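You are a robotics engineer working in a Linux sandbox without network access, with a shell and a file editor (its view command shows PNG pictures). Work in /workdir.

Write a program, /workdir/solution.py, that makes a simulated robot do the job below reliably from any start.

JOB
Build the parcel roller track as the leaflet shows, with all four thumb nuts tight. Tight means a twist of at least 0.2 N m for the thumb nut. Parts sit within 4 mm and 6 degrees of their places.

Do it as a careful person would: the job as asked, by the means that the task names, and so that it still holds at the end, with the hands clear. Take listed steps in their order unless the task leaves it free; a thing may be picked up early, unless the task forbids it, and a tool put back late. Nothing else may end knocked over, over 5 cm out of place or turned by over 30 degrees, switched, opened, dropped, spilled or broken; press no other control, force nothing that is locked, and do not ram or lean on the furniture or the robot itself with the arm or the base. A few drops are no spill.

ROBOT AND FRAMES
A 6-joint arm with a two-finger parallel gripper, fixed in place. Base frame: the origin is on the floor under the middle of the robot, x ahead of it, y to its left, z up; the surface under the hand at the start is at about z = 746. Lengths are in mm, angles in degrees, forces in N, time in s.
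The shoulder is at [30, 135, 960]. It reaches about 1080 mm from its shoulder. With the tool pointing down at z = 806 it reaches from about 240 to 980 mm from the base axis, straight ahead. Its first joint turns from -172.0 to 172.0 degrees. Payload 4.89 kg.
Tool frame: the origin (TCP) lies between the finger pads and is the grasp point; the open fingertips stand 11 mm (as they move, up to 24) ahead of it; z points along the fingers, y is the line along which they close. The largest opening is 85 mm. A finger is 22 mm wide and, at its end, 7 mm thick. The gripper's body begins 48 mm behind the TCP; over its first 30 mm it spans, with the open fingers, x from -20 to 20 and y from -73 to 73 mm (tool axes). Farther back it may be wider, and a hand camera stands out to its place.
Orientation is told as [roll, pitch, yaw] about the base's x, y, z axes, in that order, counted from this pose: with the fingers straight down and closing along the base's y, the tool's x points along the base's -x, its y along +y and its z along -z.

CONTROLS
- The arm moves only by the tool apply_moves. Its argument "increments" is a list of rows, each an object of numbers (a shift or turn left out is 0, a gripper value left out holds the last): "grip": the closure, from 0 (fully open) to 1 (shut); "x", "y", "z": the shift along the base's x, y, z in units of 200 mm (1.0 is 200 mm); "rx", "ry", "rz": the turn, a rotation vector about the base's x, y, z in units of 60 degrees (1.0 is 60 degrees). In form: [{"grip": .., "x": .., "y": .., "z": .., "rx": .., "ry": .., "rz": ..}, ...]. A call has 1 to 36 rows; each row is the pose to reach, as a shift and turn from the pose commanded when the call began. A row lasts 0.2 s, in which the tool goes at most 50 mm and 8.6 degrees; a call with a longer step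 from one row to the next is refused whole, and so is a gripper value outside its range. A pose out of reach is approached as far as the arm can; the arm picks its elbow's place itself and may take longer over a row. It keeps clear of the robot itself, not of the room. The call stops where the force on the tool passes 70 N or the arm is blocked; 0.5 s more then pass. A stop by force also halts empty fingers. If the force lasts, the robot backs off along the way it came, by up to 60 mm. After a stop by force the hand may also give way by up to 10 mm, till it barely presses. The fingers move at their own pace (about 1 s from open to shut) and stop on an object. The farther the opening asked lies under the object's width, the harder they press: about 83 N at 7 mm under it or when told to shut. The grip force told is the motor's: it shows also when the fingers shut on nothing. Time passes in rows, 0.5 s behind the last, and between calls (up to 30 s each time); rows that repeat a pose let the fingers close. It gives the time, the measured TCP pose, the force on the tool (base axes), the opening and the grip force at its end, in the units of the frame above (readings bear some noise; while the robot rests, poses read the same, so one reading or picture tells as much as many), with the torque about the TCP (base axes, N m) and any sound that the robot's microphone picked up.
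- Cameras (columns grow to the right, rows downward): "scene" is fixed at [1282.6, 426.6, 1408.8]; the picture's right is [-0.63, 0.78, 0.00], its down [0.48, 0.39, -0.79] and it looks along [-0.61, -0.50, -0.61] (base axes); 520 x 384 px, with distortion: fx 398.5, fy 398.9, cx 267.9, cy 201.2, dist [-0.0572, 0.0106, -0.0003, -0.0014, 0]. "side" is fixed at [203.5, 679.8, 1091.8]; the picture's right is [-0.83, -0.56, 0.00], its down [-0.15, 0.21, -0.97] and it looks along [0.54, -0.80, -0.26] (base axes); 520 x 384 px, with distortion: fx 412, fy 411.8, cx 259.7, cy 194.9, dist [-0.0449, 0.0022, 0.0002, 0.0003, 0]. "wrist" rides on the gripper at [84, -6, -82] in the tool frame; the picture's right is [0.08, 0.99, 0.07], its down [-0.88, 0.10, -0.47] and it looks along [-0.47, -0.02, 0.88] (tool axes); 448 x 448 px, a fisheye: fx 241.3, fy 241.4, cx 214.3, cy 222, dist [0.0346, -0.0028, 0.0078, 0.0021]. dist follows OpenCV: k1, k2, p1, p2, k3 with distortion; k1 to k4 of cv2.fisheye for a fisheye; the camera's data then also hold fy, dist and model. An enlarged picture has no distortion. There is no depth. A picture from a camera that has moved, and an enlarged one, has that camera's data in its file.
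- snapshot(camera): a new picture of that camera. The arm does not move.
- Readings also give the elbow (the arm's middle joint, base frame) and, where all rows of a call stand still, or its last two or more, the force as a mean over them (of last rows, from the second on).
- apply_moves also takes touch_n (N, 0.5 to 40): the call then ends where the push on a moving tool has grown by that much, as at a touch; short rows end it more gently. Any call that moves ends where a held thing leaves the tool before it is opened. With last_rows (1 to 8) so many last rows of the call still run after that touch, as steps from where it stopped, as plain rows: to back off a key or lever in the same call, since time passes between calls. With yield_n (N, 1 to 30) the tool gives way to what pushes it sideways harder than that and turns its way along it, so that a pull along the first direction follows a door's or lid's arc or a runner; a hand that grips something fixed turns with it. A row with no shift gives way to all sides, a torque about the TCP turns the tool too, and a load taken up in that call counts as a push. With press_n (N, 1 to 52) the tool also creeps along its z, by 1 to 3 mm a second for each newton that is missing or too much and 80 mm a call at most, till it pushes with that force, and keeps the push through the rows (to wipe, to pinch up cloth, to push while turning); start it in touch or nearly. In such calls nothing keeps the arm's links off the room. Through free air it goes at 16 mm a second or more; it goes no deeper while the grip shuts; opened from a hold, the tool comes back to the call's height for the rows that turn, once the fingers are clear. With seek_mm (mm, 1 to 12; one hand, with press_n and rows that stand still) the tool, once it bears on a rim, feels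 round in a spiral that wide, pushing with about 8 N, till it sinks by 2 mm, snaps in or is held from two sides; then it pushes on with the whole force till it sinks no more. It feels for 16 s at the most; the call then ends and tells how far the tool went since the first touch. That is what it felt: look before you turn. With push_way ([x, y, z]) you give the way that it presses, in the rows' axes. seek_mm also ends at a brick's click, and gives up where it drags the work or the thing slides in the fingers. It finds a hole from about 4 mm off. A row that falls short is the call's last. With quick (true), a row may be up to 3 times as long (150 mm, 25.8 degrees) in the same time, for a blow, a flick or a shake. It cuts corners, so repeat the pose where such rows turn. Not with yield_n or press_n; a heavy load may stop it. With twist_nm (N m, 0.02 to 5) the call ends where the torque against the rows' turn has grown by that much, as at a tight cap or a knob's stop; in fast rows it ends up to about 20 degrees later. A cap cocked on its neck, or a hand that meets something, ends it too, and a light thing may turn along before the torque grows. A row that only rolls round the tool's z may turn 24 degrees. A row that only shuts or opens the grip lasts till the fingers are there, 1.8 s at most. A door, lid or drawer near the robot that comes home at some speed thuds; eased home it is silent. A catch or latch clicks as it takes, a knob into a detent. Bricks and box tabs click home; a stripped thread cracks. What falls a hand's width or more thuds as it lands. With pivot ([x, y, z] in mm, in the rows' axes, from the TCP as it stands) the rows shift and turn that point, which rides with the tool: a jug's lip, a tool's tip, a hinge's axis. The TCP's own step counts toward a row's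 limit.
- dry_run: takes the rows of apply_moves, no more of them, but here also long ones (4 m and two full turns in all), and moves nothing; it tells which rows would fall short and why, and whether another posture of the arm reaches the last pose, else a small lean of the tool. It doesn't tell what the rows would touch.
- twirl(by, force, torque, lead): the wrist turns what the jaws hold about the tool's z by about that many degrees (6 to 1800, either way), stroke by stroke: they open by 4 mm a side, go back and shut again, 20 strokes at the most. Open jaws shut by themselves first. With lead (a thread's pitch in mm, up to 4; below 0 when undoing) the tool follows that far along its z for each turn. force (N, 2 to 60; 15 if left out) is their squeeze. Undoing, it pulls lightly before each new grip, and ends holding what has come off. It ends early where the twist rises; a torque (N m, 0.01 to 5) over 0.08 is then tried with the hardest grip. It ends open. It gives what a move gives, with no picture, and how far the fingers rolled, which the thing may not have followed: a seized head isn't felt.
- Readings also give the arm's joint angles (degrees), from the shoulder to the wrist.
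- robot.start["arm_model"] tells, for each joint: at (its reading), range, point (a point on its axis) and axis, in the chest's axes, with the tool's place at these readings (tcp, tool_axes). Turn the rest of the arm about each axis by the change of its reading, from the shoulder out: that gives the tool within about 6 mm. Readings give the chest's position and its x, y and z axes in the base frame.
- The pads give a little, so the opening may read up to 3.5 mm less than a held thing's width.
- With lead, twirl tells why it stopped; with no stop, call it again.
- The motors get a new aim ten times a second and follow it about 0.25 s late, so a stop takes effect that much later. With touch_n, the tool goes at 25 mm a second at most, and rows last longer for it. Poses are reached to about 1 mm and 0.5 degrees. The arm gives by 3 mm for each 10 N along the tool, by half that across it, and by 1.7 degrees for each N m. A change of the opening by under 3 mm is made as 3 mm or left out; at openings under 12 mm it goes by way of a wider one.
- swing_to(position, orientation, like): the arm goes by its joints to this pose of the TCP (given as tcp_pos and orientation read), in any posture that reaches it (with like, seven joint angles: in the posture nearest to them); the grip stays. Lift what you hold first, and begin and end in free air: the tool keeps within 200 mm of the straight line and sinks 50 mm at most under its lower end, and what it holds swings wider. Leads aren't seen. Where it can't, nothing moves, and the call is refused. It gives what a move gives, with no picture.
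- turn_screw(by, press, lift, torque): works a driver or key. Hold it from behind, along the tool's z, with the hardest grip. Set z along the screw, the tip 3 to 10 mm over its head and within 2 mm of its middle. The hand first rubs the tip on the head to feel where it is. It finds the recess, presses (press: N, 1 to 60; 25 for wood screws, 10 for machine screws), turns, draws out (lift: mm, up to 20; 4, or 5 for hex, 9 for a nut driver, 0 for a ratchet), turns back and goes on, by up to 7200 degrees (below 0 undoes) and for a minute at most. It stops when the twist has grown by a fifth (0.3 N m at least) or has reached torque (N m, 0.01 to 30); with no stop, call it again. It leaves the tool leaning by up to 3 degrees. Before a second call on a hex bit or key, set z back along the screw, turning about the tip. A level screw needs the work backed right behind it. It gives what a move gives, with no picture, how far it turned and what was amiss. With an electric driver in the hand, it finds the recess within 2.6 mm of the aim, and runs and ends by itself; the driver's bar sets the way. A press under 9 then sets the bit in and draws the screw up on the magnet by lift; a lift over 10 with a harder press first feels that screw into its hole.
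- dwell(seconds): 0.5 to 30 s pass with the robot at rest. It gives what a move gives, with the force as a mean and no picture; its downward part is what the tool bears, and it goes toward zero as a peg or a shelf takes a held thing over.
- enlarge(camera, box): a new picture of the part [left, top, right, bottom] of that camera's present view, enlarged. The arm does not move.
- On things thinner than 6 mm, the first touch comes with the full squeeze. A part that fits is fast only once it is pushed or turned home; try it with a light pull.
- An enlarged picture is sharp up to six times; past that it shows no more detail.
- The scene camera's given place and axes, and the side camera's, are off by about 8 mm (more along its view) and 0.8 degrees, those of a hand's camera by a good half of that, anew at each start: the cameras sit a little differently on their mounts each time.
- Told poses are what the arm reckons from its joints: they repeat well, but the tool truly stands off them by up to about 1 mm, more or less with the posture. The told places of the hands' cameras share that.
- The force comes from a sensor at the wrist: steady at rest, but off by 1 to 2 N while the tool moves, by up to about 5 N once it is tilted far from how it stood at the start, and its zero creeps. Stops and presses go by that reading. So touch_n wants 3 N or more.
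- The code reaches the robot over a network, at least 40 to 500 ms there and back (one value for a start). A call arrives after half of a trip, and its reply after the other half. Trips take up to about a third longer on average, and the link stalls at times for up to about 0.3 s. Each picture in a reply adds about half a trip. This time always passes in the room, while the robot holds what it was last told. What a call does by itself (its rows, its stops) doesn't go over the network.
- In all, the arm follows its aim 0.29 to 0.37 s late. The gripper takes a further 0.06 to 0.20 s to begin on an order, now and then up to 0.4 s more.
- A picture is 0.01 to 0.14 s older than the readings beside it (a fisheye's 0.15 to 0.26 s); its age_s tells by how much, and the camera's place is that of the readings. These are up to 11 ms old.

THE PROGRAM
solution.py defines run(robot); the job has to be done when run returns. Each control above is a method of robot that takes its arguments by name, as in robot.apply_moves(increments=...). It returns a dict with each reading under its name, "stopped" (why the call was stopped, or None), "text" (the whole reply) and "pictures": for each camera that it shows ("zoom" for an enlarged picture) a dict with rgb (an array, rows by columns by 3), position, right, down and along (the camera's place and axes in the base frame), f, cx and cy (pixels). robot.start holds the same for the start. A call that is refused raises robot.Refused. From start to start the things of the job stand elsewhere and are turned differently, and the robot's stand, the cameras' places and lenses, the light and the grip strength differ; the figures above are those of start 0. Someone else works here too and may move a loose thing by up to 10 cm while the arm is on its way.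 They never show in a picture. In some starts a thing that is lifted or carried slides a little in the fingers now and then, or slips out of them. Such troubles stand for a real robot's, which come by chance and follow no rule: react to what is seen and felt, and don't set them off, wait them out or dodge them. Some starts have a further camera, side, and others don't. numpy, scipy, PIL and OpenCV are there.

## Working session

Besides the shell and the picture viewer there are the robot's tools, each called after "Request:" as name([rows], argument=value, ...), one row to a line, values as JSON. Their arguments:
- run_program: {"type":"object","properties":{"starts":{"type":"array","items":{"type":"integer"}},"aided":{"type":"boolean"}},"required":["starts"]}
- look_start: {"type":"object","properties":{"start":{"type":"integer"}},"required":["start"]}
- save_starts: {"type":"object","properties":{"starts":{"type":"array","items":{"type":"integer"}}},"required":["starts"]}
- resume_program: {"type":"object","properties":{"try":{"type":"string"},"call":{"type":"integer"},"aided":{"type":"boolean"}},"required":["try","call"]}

Start 0 reads:
t: 0.0
tcp_pos: [484.9, 231.1, 1027.1]
orientation: [0.0, 0.0, -0.1]
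ft_force: [0.0, 0.0, 0.0]
wrist_torque: [0.0, 0.0, 0.0]
gripper_width: 85.2
grasp_force: 0.1
joint angles: [12.4, -1.3, 0.0, 108.5, 107.2, 90.0, 12.5]
elbow: [49.0, 5.0, 1384.9]
chest position: [0.0, 0.1, 960.1]
chest axes: [[1.0, 0.0, 0.0], [0.0, 1.0, 0.0], [0.0, 0.0, 1.0]]
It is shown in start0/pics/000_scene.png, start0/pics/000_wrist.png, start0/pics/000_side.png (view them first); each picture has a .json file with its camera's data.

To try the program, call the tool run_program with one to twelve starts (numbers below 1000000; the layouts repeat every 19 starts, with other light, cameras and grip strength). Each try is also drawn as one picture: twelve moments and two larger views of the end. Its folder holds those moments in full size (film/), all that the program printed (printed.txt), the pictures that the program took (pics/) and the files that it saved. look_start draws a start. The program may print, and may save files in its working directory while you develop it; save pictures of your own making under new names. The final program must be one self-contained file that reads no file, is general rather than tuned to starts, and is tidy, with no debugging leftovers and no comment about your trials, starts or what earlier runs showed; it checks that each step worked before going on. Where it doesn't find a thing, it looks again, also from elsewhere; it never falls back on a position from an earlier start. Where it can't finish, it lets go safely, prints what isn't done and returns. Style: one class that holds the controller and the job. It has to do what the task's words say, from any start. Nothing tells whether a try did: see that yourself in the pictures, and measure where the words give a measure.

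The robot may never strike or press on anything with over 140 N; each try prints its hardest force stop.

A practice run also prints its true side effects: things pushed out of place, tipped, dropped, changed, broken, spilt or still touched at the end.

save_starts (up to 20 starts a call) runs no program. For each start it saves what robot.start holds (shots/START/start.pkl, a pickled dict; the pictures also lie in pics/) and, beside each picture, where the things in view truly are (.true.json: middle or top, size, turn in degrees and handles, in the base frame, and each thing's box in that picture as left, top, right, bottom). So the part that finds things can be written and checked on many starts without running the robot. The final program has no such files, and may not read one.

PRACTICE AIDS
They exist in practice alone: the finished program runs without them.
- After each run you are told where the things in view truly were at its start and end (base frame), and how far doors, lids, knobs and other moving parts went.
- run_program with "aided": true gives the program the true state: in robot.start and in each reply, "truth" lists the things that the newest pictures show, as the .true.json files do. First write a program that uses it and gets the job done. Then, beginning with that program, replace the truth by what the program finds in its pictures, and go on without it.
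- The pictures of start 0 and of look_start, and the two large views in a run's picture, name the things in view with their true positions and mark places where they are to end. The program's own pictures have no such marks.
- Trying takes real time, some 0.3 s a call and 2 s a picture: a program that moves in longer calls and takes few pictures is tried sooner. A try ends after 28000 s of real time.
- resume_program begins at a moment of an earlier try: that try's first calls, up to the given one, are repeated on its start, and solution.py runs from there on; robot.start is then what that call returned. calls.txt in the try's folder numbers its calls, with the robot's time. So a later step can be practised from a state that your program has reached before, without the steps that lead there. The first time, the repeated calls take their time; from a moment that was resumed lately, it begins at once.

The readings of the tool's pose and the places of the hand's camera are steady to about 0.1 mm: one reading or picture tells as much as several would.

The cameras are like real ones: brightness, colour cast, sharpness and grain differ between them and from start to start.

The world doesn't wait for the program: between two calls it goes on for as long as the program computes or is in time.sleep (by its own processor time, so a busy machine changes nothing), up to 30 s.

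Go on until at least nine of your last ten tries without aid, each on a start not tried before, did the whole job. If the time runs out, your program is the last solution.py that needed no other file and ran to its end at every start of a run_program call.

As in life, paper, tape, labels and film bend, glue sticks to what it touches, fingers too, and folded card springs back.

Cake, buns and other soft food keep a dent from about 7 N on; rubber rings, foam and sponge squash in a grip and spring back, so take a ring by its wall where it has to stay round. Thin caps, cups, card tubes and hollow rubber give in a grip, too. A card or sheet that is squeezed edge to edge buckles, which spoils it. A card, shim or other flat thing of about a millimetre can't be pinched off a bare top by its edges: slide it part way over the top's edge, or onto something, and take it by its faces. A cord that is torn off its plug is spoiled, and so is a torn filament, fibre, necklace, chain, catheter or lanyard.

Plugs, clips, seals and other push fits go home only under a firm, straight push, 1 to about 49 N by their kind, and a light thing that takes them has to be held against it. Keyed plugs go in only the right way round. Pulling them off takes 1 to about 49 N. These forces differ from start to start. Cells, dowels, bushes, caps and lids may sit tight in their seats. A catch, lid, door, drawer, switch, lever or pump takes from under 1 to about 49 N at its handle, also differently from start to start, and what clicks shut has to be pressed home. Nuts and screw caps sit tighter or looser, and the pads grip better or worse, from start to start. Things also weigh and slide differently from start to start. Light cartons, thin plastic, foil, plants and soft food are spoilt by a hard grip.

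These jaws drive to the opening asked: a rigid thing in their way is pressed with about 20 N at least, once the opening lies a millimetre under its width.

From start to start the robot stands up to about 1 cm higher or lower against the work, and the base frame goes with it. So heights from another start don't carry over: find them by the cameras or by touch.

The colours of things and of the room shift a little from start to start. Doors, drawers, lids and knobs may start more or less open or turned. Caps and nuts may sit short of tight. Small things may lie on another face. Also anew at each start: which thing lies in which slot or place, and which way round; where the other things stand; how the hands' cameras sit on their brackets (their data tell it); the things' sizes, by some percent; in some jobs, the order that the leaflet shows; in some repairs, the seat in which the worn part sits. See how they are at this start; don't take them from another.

```bash
cd /workdir && ls -laR . | head -50 && cat start0/pics/*.json; nproc; free -g; python3 -c "import cv2, scipy, numpy; print(cv2.__version__, scipy.__version__, numpy.__version__)"
```

```text
.:
total 16
drwxr-xr-x  4 agent agent 4096 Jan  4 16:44 .
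drwxr-xr-x 22 root  root  4096 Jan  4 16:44 ..
drwxr-xr-x  2 agent agent 4096 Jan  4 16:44 pics
drwxr-xr-x  3 agent agent 4096 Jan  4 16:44 start0

./pics:
total 8
drwxr-xr-x 2 agent agent 4096 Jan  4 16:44 .
drwxr-xr-x 4 agent agent 4096 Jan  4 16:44 ..

./start0:
total 12
drwxr-xr-x 3 agent agent 4096 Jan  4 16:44 .
drwxr-xr-x 4 agent agent 4096 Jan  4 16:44 ..
drwxr-xr-x 2 agent agent 4096 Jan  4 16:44 pics

./start0/pics:
total 920
drwxr-xr-x 2 agent agent   4096 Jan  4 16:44 .
drwxr-xr-x 3 agent agent   4096 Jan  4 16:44 ..
-rw-r--r-- 1 agent agent    275 Jan  1  1970 000_scene.json
-rw-r--r-- 1 agent agent 323160 Jan  1  1970 000_scene.png
-rw-r--r-- 1 agent agent    273 Jan  1  1970 000_side.json
-rw-r--r-- 1 agent agent 291763 Jan  1  1970 000_side.png
-rw-r--r-- 1 agent agent    273 Jan  1  1970 000_wrist.json
-rw-r--r-- 1 agent agent 302448 Jan  1  1970 000_wrist.png
{"position": [1282.6, 426.6, 1408.8], "right": [-0.6295, 0.777, 0.0], "down": [0.4755, 0.3852, -0.7909], "along": [-0.6145, -0.4978, -0.612], "f": 398.5, "cx": 267.9, "cy": 201.2, "fy": 398.9, "dist": [-0.0572, 0.0106, -0.0003, -0.0014, 0], "model": "radial", "age_s": 0.021}{"position": [203.5, 679.8, 1091.8], "right": [-0.826, -0.5636, 0.0], "down": [-0.1455, 0.2132, -0.9661], "along": [0.5445, -0.798, -0.2582], "f": 412.0, "cx": 259.7, "cy": 194.9, "fy": 411.8, "dist": [-0.0449, 0.0022, 0.0002, 0.0003, 0], "model": "radial", "age_s": 0.037}{"position": [401.1, 225.1, 1109.3], "right": [-0.0772, 0.9949, -0.0645], "down": [0.877, 0.0986, 0.4703], "along": [0.4743, -0.0203, -0.8802], "f": 241.3, "cx": 214.3, "cy": 222.0, "fy": 241.4, "dist": [0.0346, -0.0028, 0.0078, 0.0021], "model": "fisheye", "age_s": 0.234}2
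               total        used        free      shared  buff/cache   available
Mem:               3           0           3           0           0           3
Swap:              0           0           0
4.12.0 1.16.1 2.3.5
```

View /workdir/start0/pics/000_scene.png

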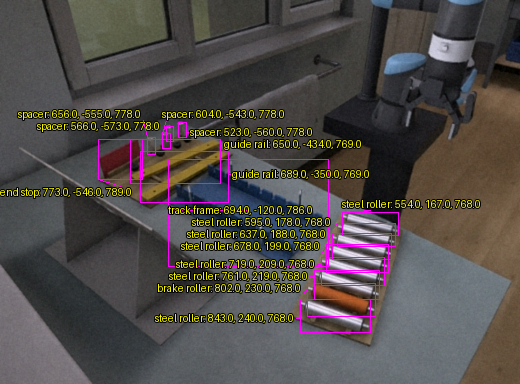

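View /workdir/start0/pics/000_wrist.png

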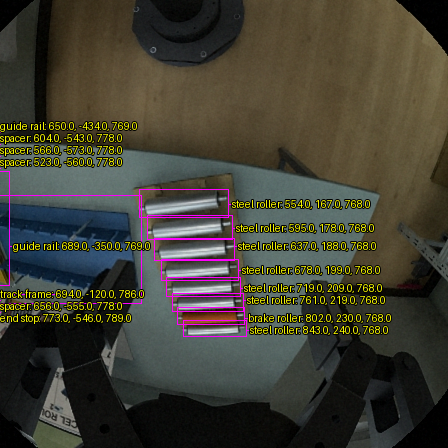

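View /workdir/start0/pics/000_side.png

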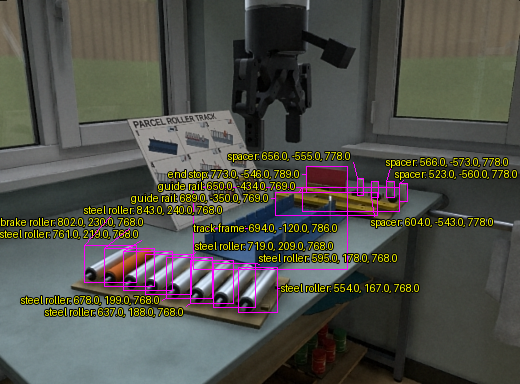

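Request:
save_starts(starts=[0,1,2,3,4,5,6,7,8,9,10,11,12,13,14,15,16,17,18])

```text
shots/0: start.pkl, pics/000_scene.true.json, pics/000_wrist.true.json, pics/000_side.true.json
shots/1: start.pkl, pics/000_scene.true.json, pics/000_wrist.true.json, pics/000_side.true.json
shots/2: start.pkl, pics/000_scene.true.json, pics/000_wrist.true.json, pics/000_side.true.json
shots/3: start.pkl, pics/000_scene.true.json, pics/000_wrist.true.json, pics/000_side.true.json
shots/4: start.pkl, pics/000_scene.true.json, pics/000_wrist.true.json, pics/000_side.true.json
shots/5: start.pkl, pics/000_scene.true.json, pics/000_wrist.true.json, pics/000_side.true.json
shots/6: start.pkl, pics/000_scene.true.json, pics/000_wrist.true.json, pics/000_side.true.json
shots/7: start.pkl, pics/000_scene.true.json, pics/000_wrist.true.json, pics/000_side.true.json
shots/8: start.pkl, pics/000_scene.true.json, pics/000_wrist.true.json, pics/000_side.true.json
shots/9: start.pkl, pics/000_scene.true.json, pics/000_wrist.true.json, pics/000_side.true.json
shots/10: start.pkl, pics/000_scene.true.json, pics/000_wrist.true.json, pics/000_side.true.json
shots/11: start.pkl, pics/000_scene.true.json, pics/000_wrist.true.json, pics/000_side.true.json
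shots/12: start.pkl, pics/000_scene.true.json, pics/000_wrist.true.json, pics/000_side.true.json
shots/13: start.pkl, pics/000_scene.true.json, pics/000_wrist.true.json, pics/000_side.true.json
shots/14: start.pkl, pics/000_scene.true.json, pics/000_wrist.true.json, pics/000_side.true.json
shots/15: start.pkl, pics/000_scene.true.json, pics/000_wrist.true.json, pics/000_side.true.json
shots/16: start.pkl, pics/000_scene.true.json, pics/000_wrist.true.json, pics/000_side.true.json
shots/17: start.pkl, pics/000_scene.true.json, pics/000_wrist.true.json, pics/000_side.true.json
shots/18: start.pkl, pics/000_scene.true.json, pics/000_wrist.true.json, pics/000_side.true.json
```

```bash
cd /workdir && ls shots/0 shots/0/pics; cat shots/0/pics/000_scene.true.json; echo; python3 -c "
import pickle
d=pickle.load(open('shots/0/start.pkl','rb'))
for k,v in d.items():
    if k=='pictures':
        for c,p in v.items():
            print(c,{a:(b if a!='rgb' else b.shape) for a,b in p.items()})
    else: print(k,repr(v))
"
```

```text
shots/0:
pics
start.pkl

shots/0/pics:
000_scene.json
000_scene.png
000_scene.true.json
000_side.json
000_side.png
000_side.true.json
000_wrist.json
000_wrist.png
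000_wrist.true.json
{"time_s": 0.0, "things": [{"name": "track frame", "centre": [694.0, -120.0, 786.0], "size": [385.0, 199.0, 80.0], "yaw": 91.0, "tilt": 0, "foot_top_z": [745.0, 826.0], "box": [168, 159, 328, 266]}, {"name": "steel roller", "centre": [554.0, 167.0, 768.0], "size": [28.0, 28.0, 140.0], "yaw": 14.0, "tilt": 90, "foot_top_z": [751.0, 784.0], "box": [342, 212, 398, 235]}, {"name": "steel roller", "centre": [595.0, 178.0, 768.0], "size": [28.0, 28.0, 140.0], "yaw": 14.0, "tilt": 90, "foot_top_z": [751.0, 784.0], "box": [337, 223, 395, 246]}, {"name": "steel roller", "centre": [678.0, 199.0, 768.0], "size": [28.0, 28.0, 140.0], "yaw": 14.0, "tilt": 90, "foot_top_z": [751.0, 784.0], "box": [326, 244, 388, 272]}, {"name": "steel roller", "centre": [719.0, 209.0, 768.0], "size": [28.0, 28.0, 140.0], "yaw": 14.0, "tilt": 90, "foot_top_z": [751.0, 784.0], "box": [321, 257, 384, 285]}, {"name": "steel roller", "centre": [761.0, 219.0, 768.0], "size": [28.0, 28.0, 140.0], "yaw": 14.0, "tilt": 90, "foot_top_z": [751.0, 784.0], "box": [314, 270, 379, 299]}, {"name": "steel roller", "centre": [637.0, 188.0, 768.0], "size": [28.0, 28.0, 140.0], "yaw": 14.0, "tilt": 90, "foot_top_z": [751.0, 784.0], "box": [332, 233, 391, 259]}, {"name": "brake roller", "centre": [802.0, 230.0, 768.0], "size": [28.0, 28.0, 140.0], "yaw": 14.0, "tilt": 90, "foot_top_z": [751.0, 784.0], "box": [307, 283, 375, 316]}, {"name": "steel roller", "centre": [843.0, 240.0, 768.0], "size": [28.0, 28.0, 140.0], "yaw": 14.0, "tilt": 90, "foot_top_z": [751.0, 784.0], "box": [300, 299, 370, 332]}, {"name": "spacer", "centre": [523.0, -560.0, 778.0], "size": [18.0, 18.0, 49.0], "yaw": 177.0, "tilt": 0, "foot_top_z": [754.0, 802.0], "box": [178, 122, 186, 137]}, {"name": "spacer", "centre": [566.0, -573.0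, 778.0], "size": [18.0, 18.0, 49.0], "yaw": -164.0, "tilt": 0, "foot_top_z": [754.0, 802.0], "box": [166, 126, 173, 141]}, {"name": "spacer", "centre": [604.0, -543.0, 778.0], "size": [18.0, 18.0, 49.0], "yaw": -171.0, "tilt": 0, "foot_top_z": [754.0, 802.0], "box": [162, 133, 170, 148]}, {"name": "spacer", "centre": [656.0, -555.0, 778.0], "size": [18.0, 18.0, 49.0], "yaw": -16.0, "tilt": 0, "foot_top_z": [754.0, 802.0], "box": [147, 137, 155, 154]}, {"name": "guide rail", "centre": [689.0, -350.0, 769.0], "size": [304.0, 34.0, 10.0], "yaw": -1.0, "tilt": 0, "foot_top_z": [764.0, 774.0], "box": [140, 151, 228, 202]}, {"name": "guide rail", "centre": [650.0, -434.0, 769.0], "size": [304.0, 34.0, 10.0], "yaw": 172.0, "tilt": 0, "foot_top_z": [764.0, 774.0], "box": [130, 139, 220, 183]}, {"name": "end stop", "centre": [773.0, -546.0, 789.0], "size": [6.0, 140.0, 71.0], "yaw": 93.0, "tilt": 0, "foot_top_z": [754.0, 825.0], "box": [98, 139, 142, 179]}]}
stopped None
text 't: 0.0\ntcp_pos: [484.9, 231.1, 1027.1]\norientation: [0.0, 0.0, -0.1]\nft_force: [0.0, 0.0, 0.0]\nwrist_torque: [0.0, 0.0, 0.0]\ngripper_width: 85.2\ngrasp_force: 0.1\njoint angles: [12.4, -1.3, 0.0, 108.5, 107.2, 90.0, 12.5]\nelbow: [49.0, 5.0, 1384.9]\nchest position: [0.0, 0.1, 960.1]\nchest axes: [[1.0, 0.0, 0.0], [0.0, 1.0, 0.0], [0.0, 0.0, 1.0]]'
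t 0.0
tcp_pos [484.9, 231.1, 1027.1]
orientation [0.0, 0.0, -0.1]
ft_force [0.0, 0.0, 0.0]
wrist_torque [0.0, 0.0, 0.0]
gripper_width 85.2
grasp_force 0.1
joint angles [12.4, -1.3, 0.0, 108.5, 107.2, 90.0, 12.5]
elbow [49.0, 5.0, 1384.9]
chest position [0.0, 0.1, 960.1]
chest axes [[1.0, 0.0, 0.0], [0.0, 1.0, 0.0], [0.0, 0.0, 1.0]]
scene {'position': array([1282.6,  426.6, 1408.8]), 'right': array([-0.6295,  0.777 ,  0.    ]), 'down': array([ 0.4755,  0.3852, -0.7909]), 'along': array([-0.6145, -0.4978, -0.612 ]), 'f': 398.5, 'cx': 267.9, 'cy': 201.2, 'fy': 398.9, 'dist': array([-0.0572,  0.0106, -0.0003, -0.0014,  0.    ]), 'model': 'radial', 'age_s': 0.021, 'rgb': (384, 520, 3)}
wrist {'position': array([ 401.1,  225.1, 1109.3]), 'right': array([-0.0772,  0.9949, -0.0645]), 'down': array([0.877 , 0.0986, 0.4703]), 'along': array([ 0.4743, -0.0203, -0.8802]), 'f': 241.3, 'cx': 214.3, 'cy': 222.0, 'fy': 241.4, 'dist': array([ 0.0346, -0.0028,  0.0078,  0.0021]), 'model': 'fisheye', 'age_s': 0.234, 'rgb': (448, 448, 3)}
side {'position': array([ 203.5,  679.8, 1091.8]), 'right': array([-0.826 , -0.5636,  0.    ]), 'down': array([-0.1455,  0.2132, -0.9661]), 'along': array([ 0.5445, -0.798 , -0.2582]), 'f': 412.0, 'cx': 259.7, 'cy': 194.9, 'fy': 411.8, 'dist': array([-0.0449,  0.0022,  0.0002,  0.0003,  0.    ]), 'model': 'radial', 'age_s': 0.037, 'rgb': (384, 520, 3)}
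arm_model {'at': [12.45, -1.32, 0.0, 108.49, 107.18, 89.99, 12.54], 'range': [[-170.0, 170.0], [-95.0, 112.0], [0.0, 0.0], [2.0, 164.0], [-66.0, 273.0], [-170.0, 170.0], [-175.0, 175.0]], 'point': [[60.0, 0.0, 0.0], [30.3, 134.8, 0.0], [30.3, 134.8, 0.0], [49.0, 4.7, 424.9], [414.7, 85.5, 309.2], [387.3, 209.5, 309.2], [485.0, 231.1, 209.2]], 'axis': [[0.0, 0.0, 1.0], [-0.2156, 0.9765, 0.0], [0.0, 0.0, 0.0], [-0.2156, 0.9765, 0.0], [0.2156, -0.9765, 0.0], [-0.9765, -0.2156, -0.0002], [0.0001, 0.0003, -1.0]], 'slides': [False, False, False, False, False, False, False], 'tcp': [485.0, 231.1, 67.1], 'tool_axes': [[-1.0, 0.0015, -0.0001], [0.0015, 1.0, 0.0003], [0.0001, 0.0003, -1.0]]}
```

```bash
cd /workdir && cat > summ.py <<'E'
import json,pickle,glob
import numpy as np, cv2
ims=[];ims2=[];ims3=[]
for s in range(19):
    d=pickle.load(open(f'shots/{s}/start.pkl','rb'))
    th={}
    for c in ['scene','wrist','side']:
        for t in json.load(open(f'shots/{s}/pics/000_{c}.true.json'))['things']:
            th[(t['name'],tuple(t['centre']))]=t
    print('==',s,d['tcp_pos'],d['orientation'],d['joint angles'],d['scene']['position'],d.get('side',{}).get('position'),d['wrist']['position']-d['tcp_pos'])
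    for k,t in th.items():
        if t['name']!='steel roller': print('   ',t['name'],t['centre'],t['size'],t['yaw'],t['tilt'],t['foot_top_z'])
    ims.append(d['scene']['rgb']);ims2.append(d['side']['rgb'] if 'side' in d else np.zeros_like(ims[-1]));ims3.append(d['wrist']['rgb'])
for n,I in (('scene',ims),('side',ims2),('wrist',ims3)):
    I=I+[np.zeros_like(I[0])]
    m=np.vstack([np.hstack(I[r*4:r*4+4]) for r in range(5)])
    cv2.imwrite(f'pics/all_{n}.png',m[:,:,::-1])
E
python3 summ.py | head -90
```

```text
Traceback (most recent call last):
  File "/workdir/summ.py", line 10, in <module>
    print('==',s,d['tcp_pos'],d['orientation'],d['joint angles'],d['scene']['position'],d.get('side',{}).get('position'),d['wrist']['position']-d['tcp_pos'])
                                                                 ~^^^^^^^^^
KeyError: 'scene'
```

View /workdir/pics/all_scene.png

```text
The path /workdir/pics/all_scene.png does not exist. Please provide a valid path.
```

```bash
cd /workdir && sed -i "s/    th={}/    th={}; d.update(d['pictures'])/" summ.py && python3 summ.py | head -120
```

```text
== 0 [484.9, 231.1, 1027.1] [0.0, 0.0, -0.1] [12.4, -1.3, 0.0, 108.5, 107.2, 90.0, 12.5] [1282.6  426.6 1408.8] [ 203.5  679.8 1091.8] [-83.8  -6.   82.2]
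    track frame [694.0, -120.0, 786.0] [385.0, 199.0, 80.0] 91.0 0 [745.0, 826.0]
    brake roller [802.0, 230.0, 768.0] [28.0, 28.0, 140.0] 14.0 90 [751.0, 784.0]
    spacer [523.0, -560.0, 778.0] [18.0, 18.0, 49.0] 177.0 0 [754.0, 802.0]
    spacer [566.0, -573.0, 778.0] [18.0, 18.0, 49.0] -164.0 0 [754.0, 802.0]
    spacer [604.0, -543.0, 778.0] [18.0, 18.0, 49.0] -171.0 0 [754.0, 802.0]
    spacer [656.0, -555.0, 778.0] [18.0, 18.0, 49.0] -16.0 0 [754.0, 802.0]
    guide rail [689.0, -350.0, 769.0] [304.0, 34.0, 10.0] -1.0 0 [764.0, 774.0]
    guide rail [650.0, -434.0, 769.0] [304.0, 34.0, 10.0] 172.0 0 [764.0, 774.0]
    end stop [773.0, -546.0, 789.0] [6.0, 140.0, 71.0] 93.0 0 [754.0, 825.0]
== 1 [535.1, 236.7, 1065.4] [0.0, 0.1, 0.0] [11.8, 4.0, 0.0, 97.3, 101.2, 90.0, 11.8] [  31.2  488.4 1398.2] [ 457.3  792.2 1089.8] [-76.4   5.5  81.3]
    track frame [620.0, -101.0, 789.0] [368.0, 190.0, 76.0] -97.0 0 [750.0, 827.0]
    brake roller [481.0, 230.0, 772.0] [27.0, 27.0, 134.0] -4.0 90 [756.0, 787.0]
    spacer [344.0, -518.0, 781.0] [17.0, 17.0, 46.0] 125.0 0 [758.0, 805.0]
    spacer [362.0, -484.0, 781.0] [17.0, 17.0, 46.0] 15.0 0 [758.0, 805.0]
    spacer [458.0, -515.0, 781.0] [17.0, 17.0, 46.0] -116.0 0 [758.0, 805.0]
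    spacer [506.0, -538.0, 781.0] [17.0, 17.0, 46.0] -66.0 0 [758.0, 805.0]
    guide rail [476.0, -346.0, 773.0] [290.0, 33.0, 10.0] -166.0 0 [768.0, 778.0]
    guide rail [513.0, -410.0, 773.0] [290.0, 33.0, 10.0] -172.0 0 [768.0, 778.0]
    end stop [592.0, -531.0, 792.0] [6.0, 134.0, 68.0] 94.0 0 [758.0, 826.0]
== 2 [396.7, -257.0, 1005.8] [0.0, 0.0, 0.0] [-55.8, -9.2, 0.0, 118.8, 109.7, 90.0, -55.8] [  57.6  450.2 1575.2] [-257.   973.4 1211.4] [-85.2  -3.2  81.6]
    track frame [681.0, 129.0, 781.0] [354.0, 183.0, 74.0] -68.0 0 [744.0, 817.0]
    brake roller [533.0, 438.0, 764.0] [26.0, 26.0, 129.0] 11.0 90 [749.0, 779.0]
    spacer [614.0, -350.0, 766.0] [17.0, 17.0, 45.0] -124.0 0 [744.0, 788.0]
    spacer [721.0, -316.0, 774.0] [17.0, 17.0, 45.0] 78.0 0 [751.0, 796.0]
    spacer [576.0, -223.0, 766.0] [17.0, 17.0, 45.0] -32.0 0 [744.0, 788.0]
    spacer [830.0, -235.0, 774.0] [17.0, 17.0, 45.0] 131.0 0 [751.0, 796.0]
    guide rail [744.0, -118.0, 765.0] [280.0, 32.0, 9.0] -162.0 0 [760.0, 770.0]
    guide rail [761.0, -191.0, 765.0] [280.0, 32.0, 9.0] -158.0 0 [760.0, 770.0]
    end stop [881.0, -266.0, 784.0] [6.0, 129.0, 65.0] 112.0 0 [751.0, 816.0]
== 3 [351.2, 295.4, 1052.8] [0.0, 0.1, 0.0] [26.5, -12.4, 0.0, 114.2, 101.7, 90.0, 26.5] [-594.4  801.6 1924.9] [ -38.   717.4 1275.3] [-75.2  -0.7  79.4]
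    track frame [596.0, 127.0, 782.0] [379.0, 195.0, 79.0] -89.0 0 [743.0, 822.0]
    brake roller [591.0, 428.0, 765.0] [28.0, 28.0, 138.0] -2.0 90 [749.0, 781.0]
    spacer [470.0, -314.0, 775.0] [18.0, 18.0, 48.0] 89.0 0 [751.0, 799.0]
    spacer [550.0, -311.0, 775.0] [18.0, 18.0, 48.0] 119.0 0 [751.0, 799.0]
    spacer [580.0, -307.0, 775.0] [18.0, 18.0, 48.0] -80.0 0 [751.0, 799.0]
    spacer [636.0, -317.0, 775.0] [18.0, 18.0, 48.0] 9.0 0 [751.0, 799.0]
    guide rail [596.0, -119.0, 766.0] [299.0, 34.0, 10.0] -161.0 0 [761.0, 771.0]
    guide rail [626.0, -186.0, 766.0] [299.0, 34.0, 10.0] -167.0 0 [761.0, 771.0]
    end stop [727.0, -297.0, 786.0] [6.0, 138.0, 70.0] 102.0 0 [751.0, 821.0]
== 4 [546.0, 126.4, 1063.4] [-0.1, 0.0, 0.0] [-0.9, 0.1, 0.0, 101.7, 101.7, 90.1, -0.8] [ 428.1 -510.7 1621.4] [1.1000e+00 7.2500e+02 1.1459e+03] [-77.1   4.2  81.6]
    track frame [739.0, 129.0, 780.0] [364.0, 188.0, 76.0] -94.0 0 [742.0, 818.0]
    brake roller [583.0, 430.0, 763.0] [27.0, 27.0, 132.0] 22.0 90 [748.0, 778.0]
    spacer [625.0, -324.0, 765.0] [17.0, 17.0, 46.0] 40.0 0 [742.0, 788.0]
    spacer [653.0, -279.0, 773.0] [17.0, 17.0, 46.0] 95.0 0 [750.0, 796.0]
    spacer [686.0, -310.0, 773.0] [17.0, 17.0, 46.0] 127.0 0 [750.0, 796.0]
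    spacer [756.0, -300.0, 773.0] [17.0, 17.0, 46.0] 53.0 0 [750.0, 796.0]
    guide rail [740.0, -125.0, 764.0] [287.0, 33.0, 10.0] 176.0 0 [759.0, 769.0]
    guide rail [761.0, -183.0, 764.0] [287.0, 33.0, 10.0] 179.0 0 [759.0, 769.0]
    end stop [845.0, -302.0, 783.0] [6.0, 132.0, 67.0] 89.0 0 [750.0, 817.0]
== 5 [546.4, 124.6, 1012.9] [0.0, 0.0, 0.1] [-1.1, 1.9, 0.0, 107.5, 109.4, 90.0, -1.1] [  26.7 -550.  1598.2] [ 102.8 1013.2 1369.6] [-76.1  -5.2  77.5]
    track frame [625.0, -114.0, 780.0] [358.0, 185.0, 74.0] -86.0 0 [742.0, 817.0]
    brake roller [722.0, 204.0, 763.0] [26.0, 26.0, 130.0] -178.0 90 [748.0, 778.0]
    spacer [426.0, -469.0, 772.0] [17.0, 17.0, 45.0] -20.0 0 [750.0, 795.0]
    spacer [455.0, -505.0, 772.0] [17.0, 17.0, 45.0] -52.0 0 [750.0, 795.0]
    spacer [405.0, -449.0, 772.0] [17.0, 17.0, 45.0] -58.0 0 [750.0, 795.0]
    spacer [527.0, -503.0, 772.0] [17.0, 17.0, 45.0] 15.0 0 [750.0, 795.0]
    guide rail [581.0, -358.0, 764.0] [283.0, 32.0, 9.0] 165.0 0 [759.0, 769.0]
    guide rail [574.0, -406.0, 764.0] [283.0, 32.0, 9.0] 164.0 0 [759.0, 769.0]
    end stop [618.0, -548.0, 783.0] [6.0, 130.0, 66.0] 75.0 0 [750.0, 816.0]
== 6 [356.4, 260.2, 1056.6] [0.0, 0.0, 0.1] [21.4, -15.7, 0.0, 116.0, 100.4, 90.0, 21.4] [ 280.5 -526.5 1714.5] [  79.2  724.2 1263.3] [-81.9   3.4  80.9]
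    track frame [663.0, -10.0, 790.0] [390.0, 201.0, 81.0] -101.0 0 [749.0, 830.0]
    brake roller [640.0, 359.0, 771.0] [29.0, 29.0, 142.0] 3.0 90 [755.0, 788.0]
    spacer [496.0, -385.0, 782.0] [18.0, 18.0, 49.0] 77.0 0 [757.0, 807.0]
    spacer [471.0, -460.0, 774.0] [18.0, 18.0, 49.0] -132.0 0 [749.0, 798.0]
    spacer [534.0, -435.0, 782.0] [18.0, 18.0, 49.0] 24.0 0 [757.0, 807.0]
    spacer [607.0, -381.0, 782.0] [18.0, 18.0, 49.0] 85.0 0 [757.0, 807.0]
    guide rail [659.0, -273.0, 773.0] [308.0, 35.0, 10.0] 174.0 0 [768.0, 778.0]
    guide rail [610.0, -325.0, 773.0] [308.0, 35.0, 10.0] 173.0 0 [768.0, 778.0]
    end stop [696.0, -475.0, 793.0] [6.0, 142.0, 72.0] 78.0 0 [757.0, 829.0]
== 7 [523.1, 201.7, 995.2] [0.0, 0.0, 0.0] [8.2, 3.2, 0.0, 108.9, 112.1, 90.0, 8.2] [ 615.9 -586.6 1616.4] [ -27.2  474.7 1272.8] [-81.9  -1.8  80.9]
    track frame [764.0, 73.0, 785.0] [382.0, 197.0, 79.0] -74.0 0 [746.0, 825.0]
    brake roller [616.0, 368.0, 768.0] [28.0, 28.0, 139.0] 26.0 90 [752.0, 784.0]
    spacer [629.0, -363.0, 770.0] [18.0, 18.0, 48.0] 91.0 0 [746.0, 794.0]
    spacer [721.0, -370.0, 778.0] [18.0, 18.0, 48.0] -80.0 0 [754.0, 802.0]
    spacer [776.0, -393.0, 778.0] [18.0, 18.0, 48.0] 32.0 0 [754.0, 802.0]
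    spacer [900.0, -303.0, 778.0] [18.0, 18.0, 48.0] 6.0 0 [754.0, 802.0]
    guide rail [759.0, -174.0, 769.0] [301.0, 34.0, 10.0] -152.0 0 [764.0, 774.0]
    guide rail [762.0, -273.0, 769.0] [301.0, 34.0, 10.0] -157.0 0 [764.0, 774.0]
    end stop [909.0, -331.0, 789.0] [6.0, 139.0, 70.0] 111.0 0 [754.0, 824.0]
== 8 [507.3, -235.6, 1057.4] [-0.1, 0.0, 0.1] [-43.1, 0.7, 0.0, 101.9, 102.6, 90.1, -43.2] [ 353.3  419.1 1635.9] [ 214.  1003.1 1281.8] [-73.5   3.3  76.7]
    track frame [589.0, -151.0, 799.0] [390.0, 201.0, 81.0] -106.0 0 [759.0, 840.0]
    brake roller [659.0, 146.0, 781.0] [29.0, 29.0, 142.0] -14.0 90 [765.0, 798.0]
    spacer [332.0, -509.0, 792.0] [18.0, 18.0, 49.0] -74.0 0 [767.0, 816.0]
    spacer [381.0, -522.0, 792.0] [18.0, 18.0, 49.0] -162.0 0 [767.0, 816.0]
    spacer [402.0, -499.0, 792.0] [18.0, 18.0, 49.0] 79.0 0 [767.0, 816.0]
    spacer [436.0, -563.0, 792.0] [18.0, 18.0, 49.0] 55.0 0 [767.0, 816.0]
    guide rail [522.0, -387.0, 782.0] [308.0, 35.0, 10.0] 164.0 0 [777.0, 788.0]
    guide rail [505.0, -464.0, 782.0] [308.0, 35.0, 10.0] 158.0 0 [777.0, 788.0]
    end stop [522.0, -624.0, 803.0] [6.0, 142.0, 72.0] 68.0 0 [767.0, 839.0]
== 9 [377.6, -258.9, 1080.5] [0.0, 0.0, 0.1] [-58.3, -13.8, 0.0, 111.2, 97.4, 90.0, -58.3] [ 536.3  636.3 1624.8] [ 471.7 1204.6 1375.2] [-78.7  -0.7  80. ]
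    track frame [814.0, 57.0, 788.0] [380.0, 196.0, 79.0] -61.0 0 [748.0, 827.0]
    brake roller [587.0, 357.0, 770.0] [28.0, 28.0, 138.0] 8.0 90 [754.0, 786.0]
    spacer [622.0, -298.0, 772.0] [18.0, 18.0, 48.0] -115.0 0 [748.0, 796.0]
    spacer [742.0, -398.0, 780.0] [18.0, 18.0, 48.0] -170.0 0 [756.0, 804.0]
    spacer [697.0, -437.0, 780.0] [18.0, 18.0, 48.0] -24.0 0 [756.0, 804.0]
    spacer [868.0, -290.0, 780.0] [18.0, 18.0, 48.0] -21.0 0 [756.0, 804.0]
    guide rail [780.0, -210.0, 771.0] [300.0, 34.0, 10.0] -167.0 0 [766.0, 776.0]
    guide rail [793.0, -273.0, 771.0] [300.0, 34.0, 10.0] -161.0 0 [766.0, 776.0]
    end stop [927.0, -341.0, 791.0] [6.0, 138.0, 70.0] 103.0 0 [756.0, 826.0]
== 10 [541.0, 146.3, 1021.1] [0.1, 0.0, 0.0] [1.3, 1.6, 0.0, 106.5, 108.1, 89.9, 1.3] [ 257.7 -467.8 1636.9] [ 183.7 1089.5 1434.6] [-84.9   1.4  82.9]
    track frame [671.0, 32.0, 797.0] [361.0, 186.0, 75.0] -88.0 0 [759.0, 834.0]
    brake roller [790.0, 339.0, 780.0] [27.0, 27.0, 131.0] -14.0 90 [765.0, 795.0]
    spacer [501.0, -376.0, 790.0] [17.0, 17.0, 46.0] -165.0 0 [767.0, 813.0]
    spacer [487.0, -412.0, 790.0] [17.0, 17.0, 46.0] 60.0 0 [767.0, 813.0]
    spacer [544.0, -342.0, 790.0] [17.0, 17.0, 46.0] 73.0 0 [767.0, 813.0]
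    spacer [583.0, -397.0, 790.0] [17.0, 17.0, 46.0] 150.0 0 [767.0, 813.0]
    guide rail [626.0, -219.0, 776.0] [285.0, 32.0, 10.0] -170.0 5 [759.0, 793.0]
    guide rail [595.0, -299.0, 781.0] [285.0, 32.0, 10.0] 176.0 0 [776.0, 786.0]
    end stop [691.0, -428.0, 800.0] [6.0, 131.0, 67.0] 84.0 0 [767.0, 834.0]
== 11 [540.8, 145.9, 1021.7] [0.1, 0.1, 0.0] [1.4, 1.6, 0.0, 106.4, 107.9, 89.9, 1.4] [  49.7 -638.2 1458.8] [ 426.9 1063.5 1275.2] [-83.2  -5.7  76.8]
    track frame [682.0, -112.0, 799.0] [399.0, 206.0, 83.0] -111.0 0 [758.0, 841.0]
    brake roller [695.0, 211.0, 781.0] [29.0, 29.0, 145.0] -12.0 90 [764.0, 798.0]
    spacer [472.0, -536.0, 791.0] [19.0, 19.0, 50.0] -67.0 0 [766.0, 817.0]
    spacer [490.0, -574.0, 791.0] [19.0, 19.0, 50.0] 93.0 0 [766.0, 817.0]
    spacer [555.0, -546.0, 791.0] [19.0, 19.0, 50.0] 110.0 0 [766.0, 817.0]
    spacer [609.0, -572.0, 791.0] [19.0, 19.0, 50.0] -30.0 0 [766.0, 817.0]
    guide rail [618.0, -360.0, 782.0] [315.0, 36.0, 10.0] 163.0 0 [777.0, 787.0]
    guide rail [615.0, -447.0, 782.0] [315.0, 36.0, 10.0] 173.0 0 [777.0, 787.0]
    end stop [703.0, -585.0, 803.0] [6.0, 145.0, 74.0] 84.0 0 [766.0, 840.0]Exception ignored on flushing sys.stdout:
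BrokenPipeError: [Errno 32] Broken pipe
```

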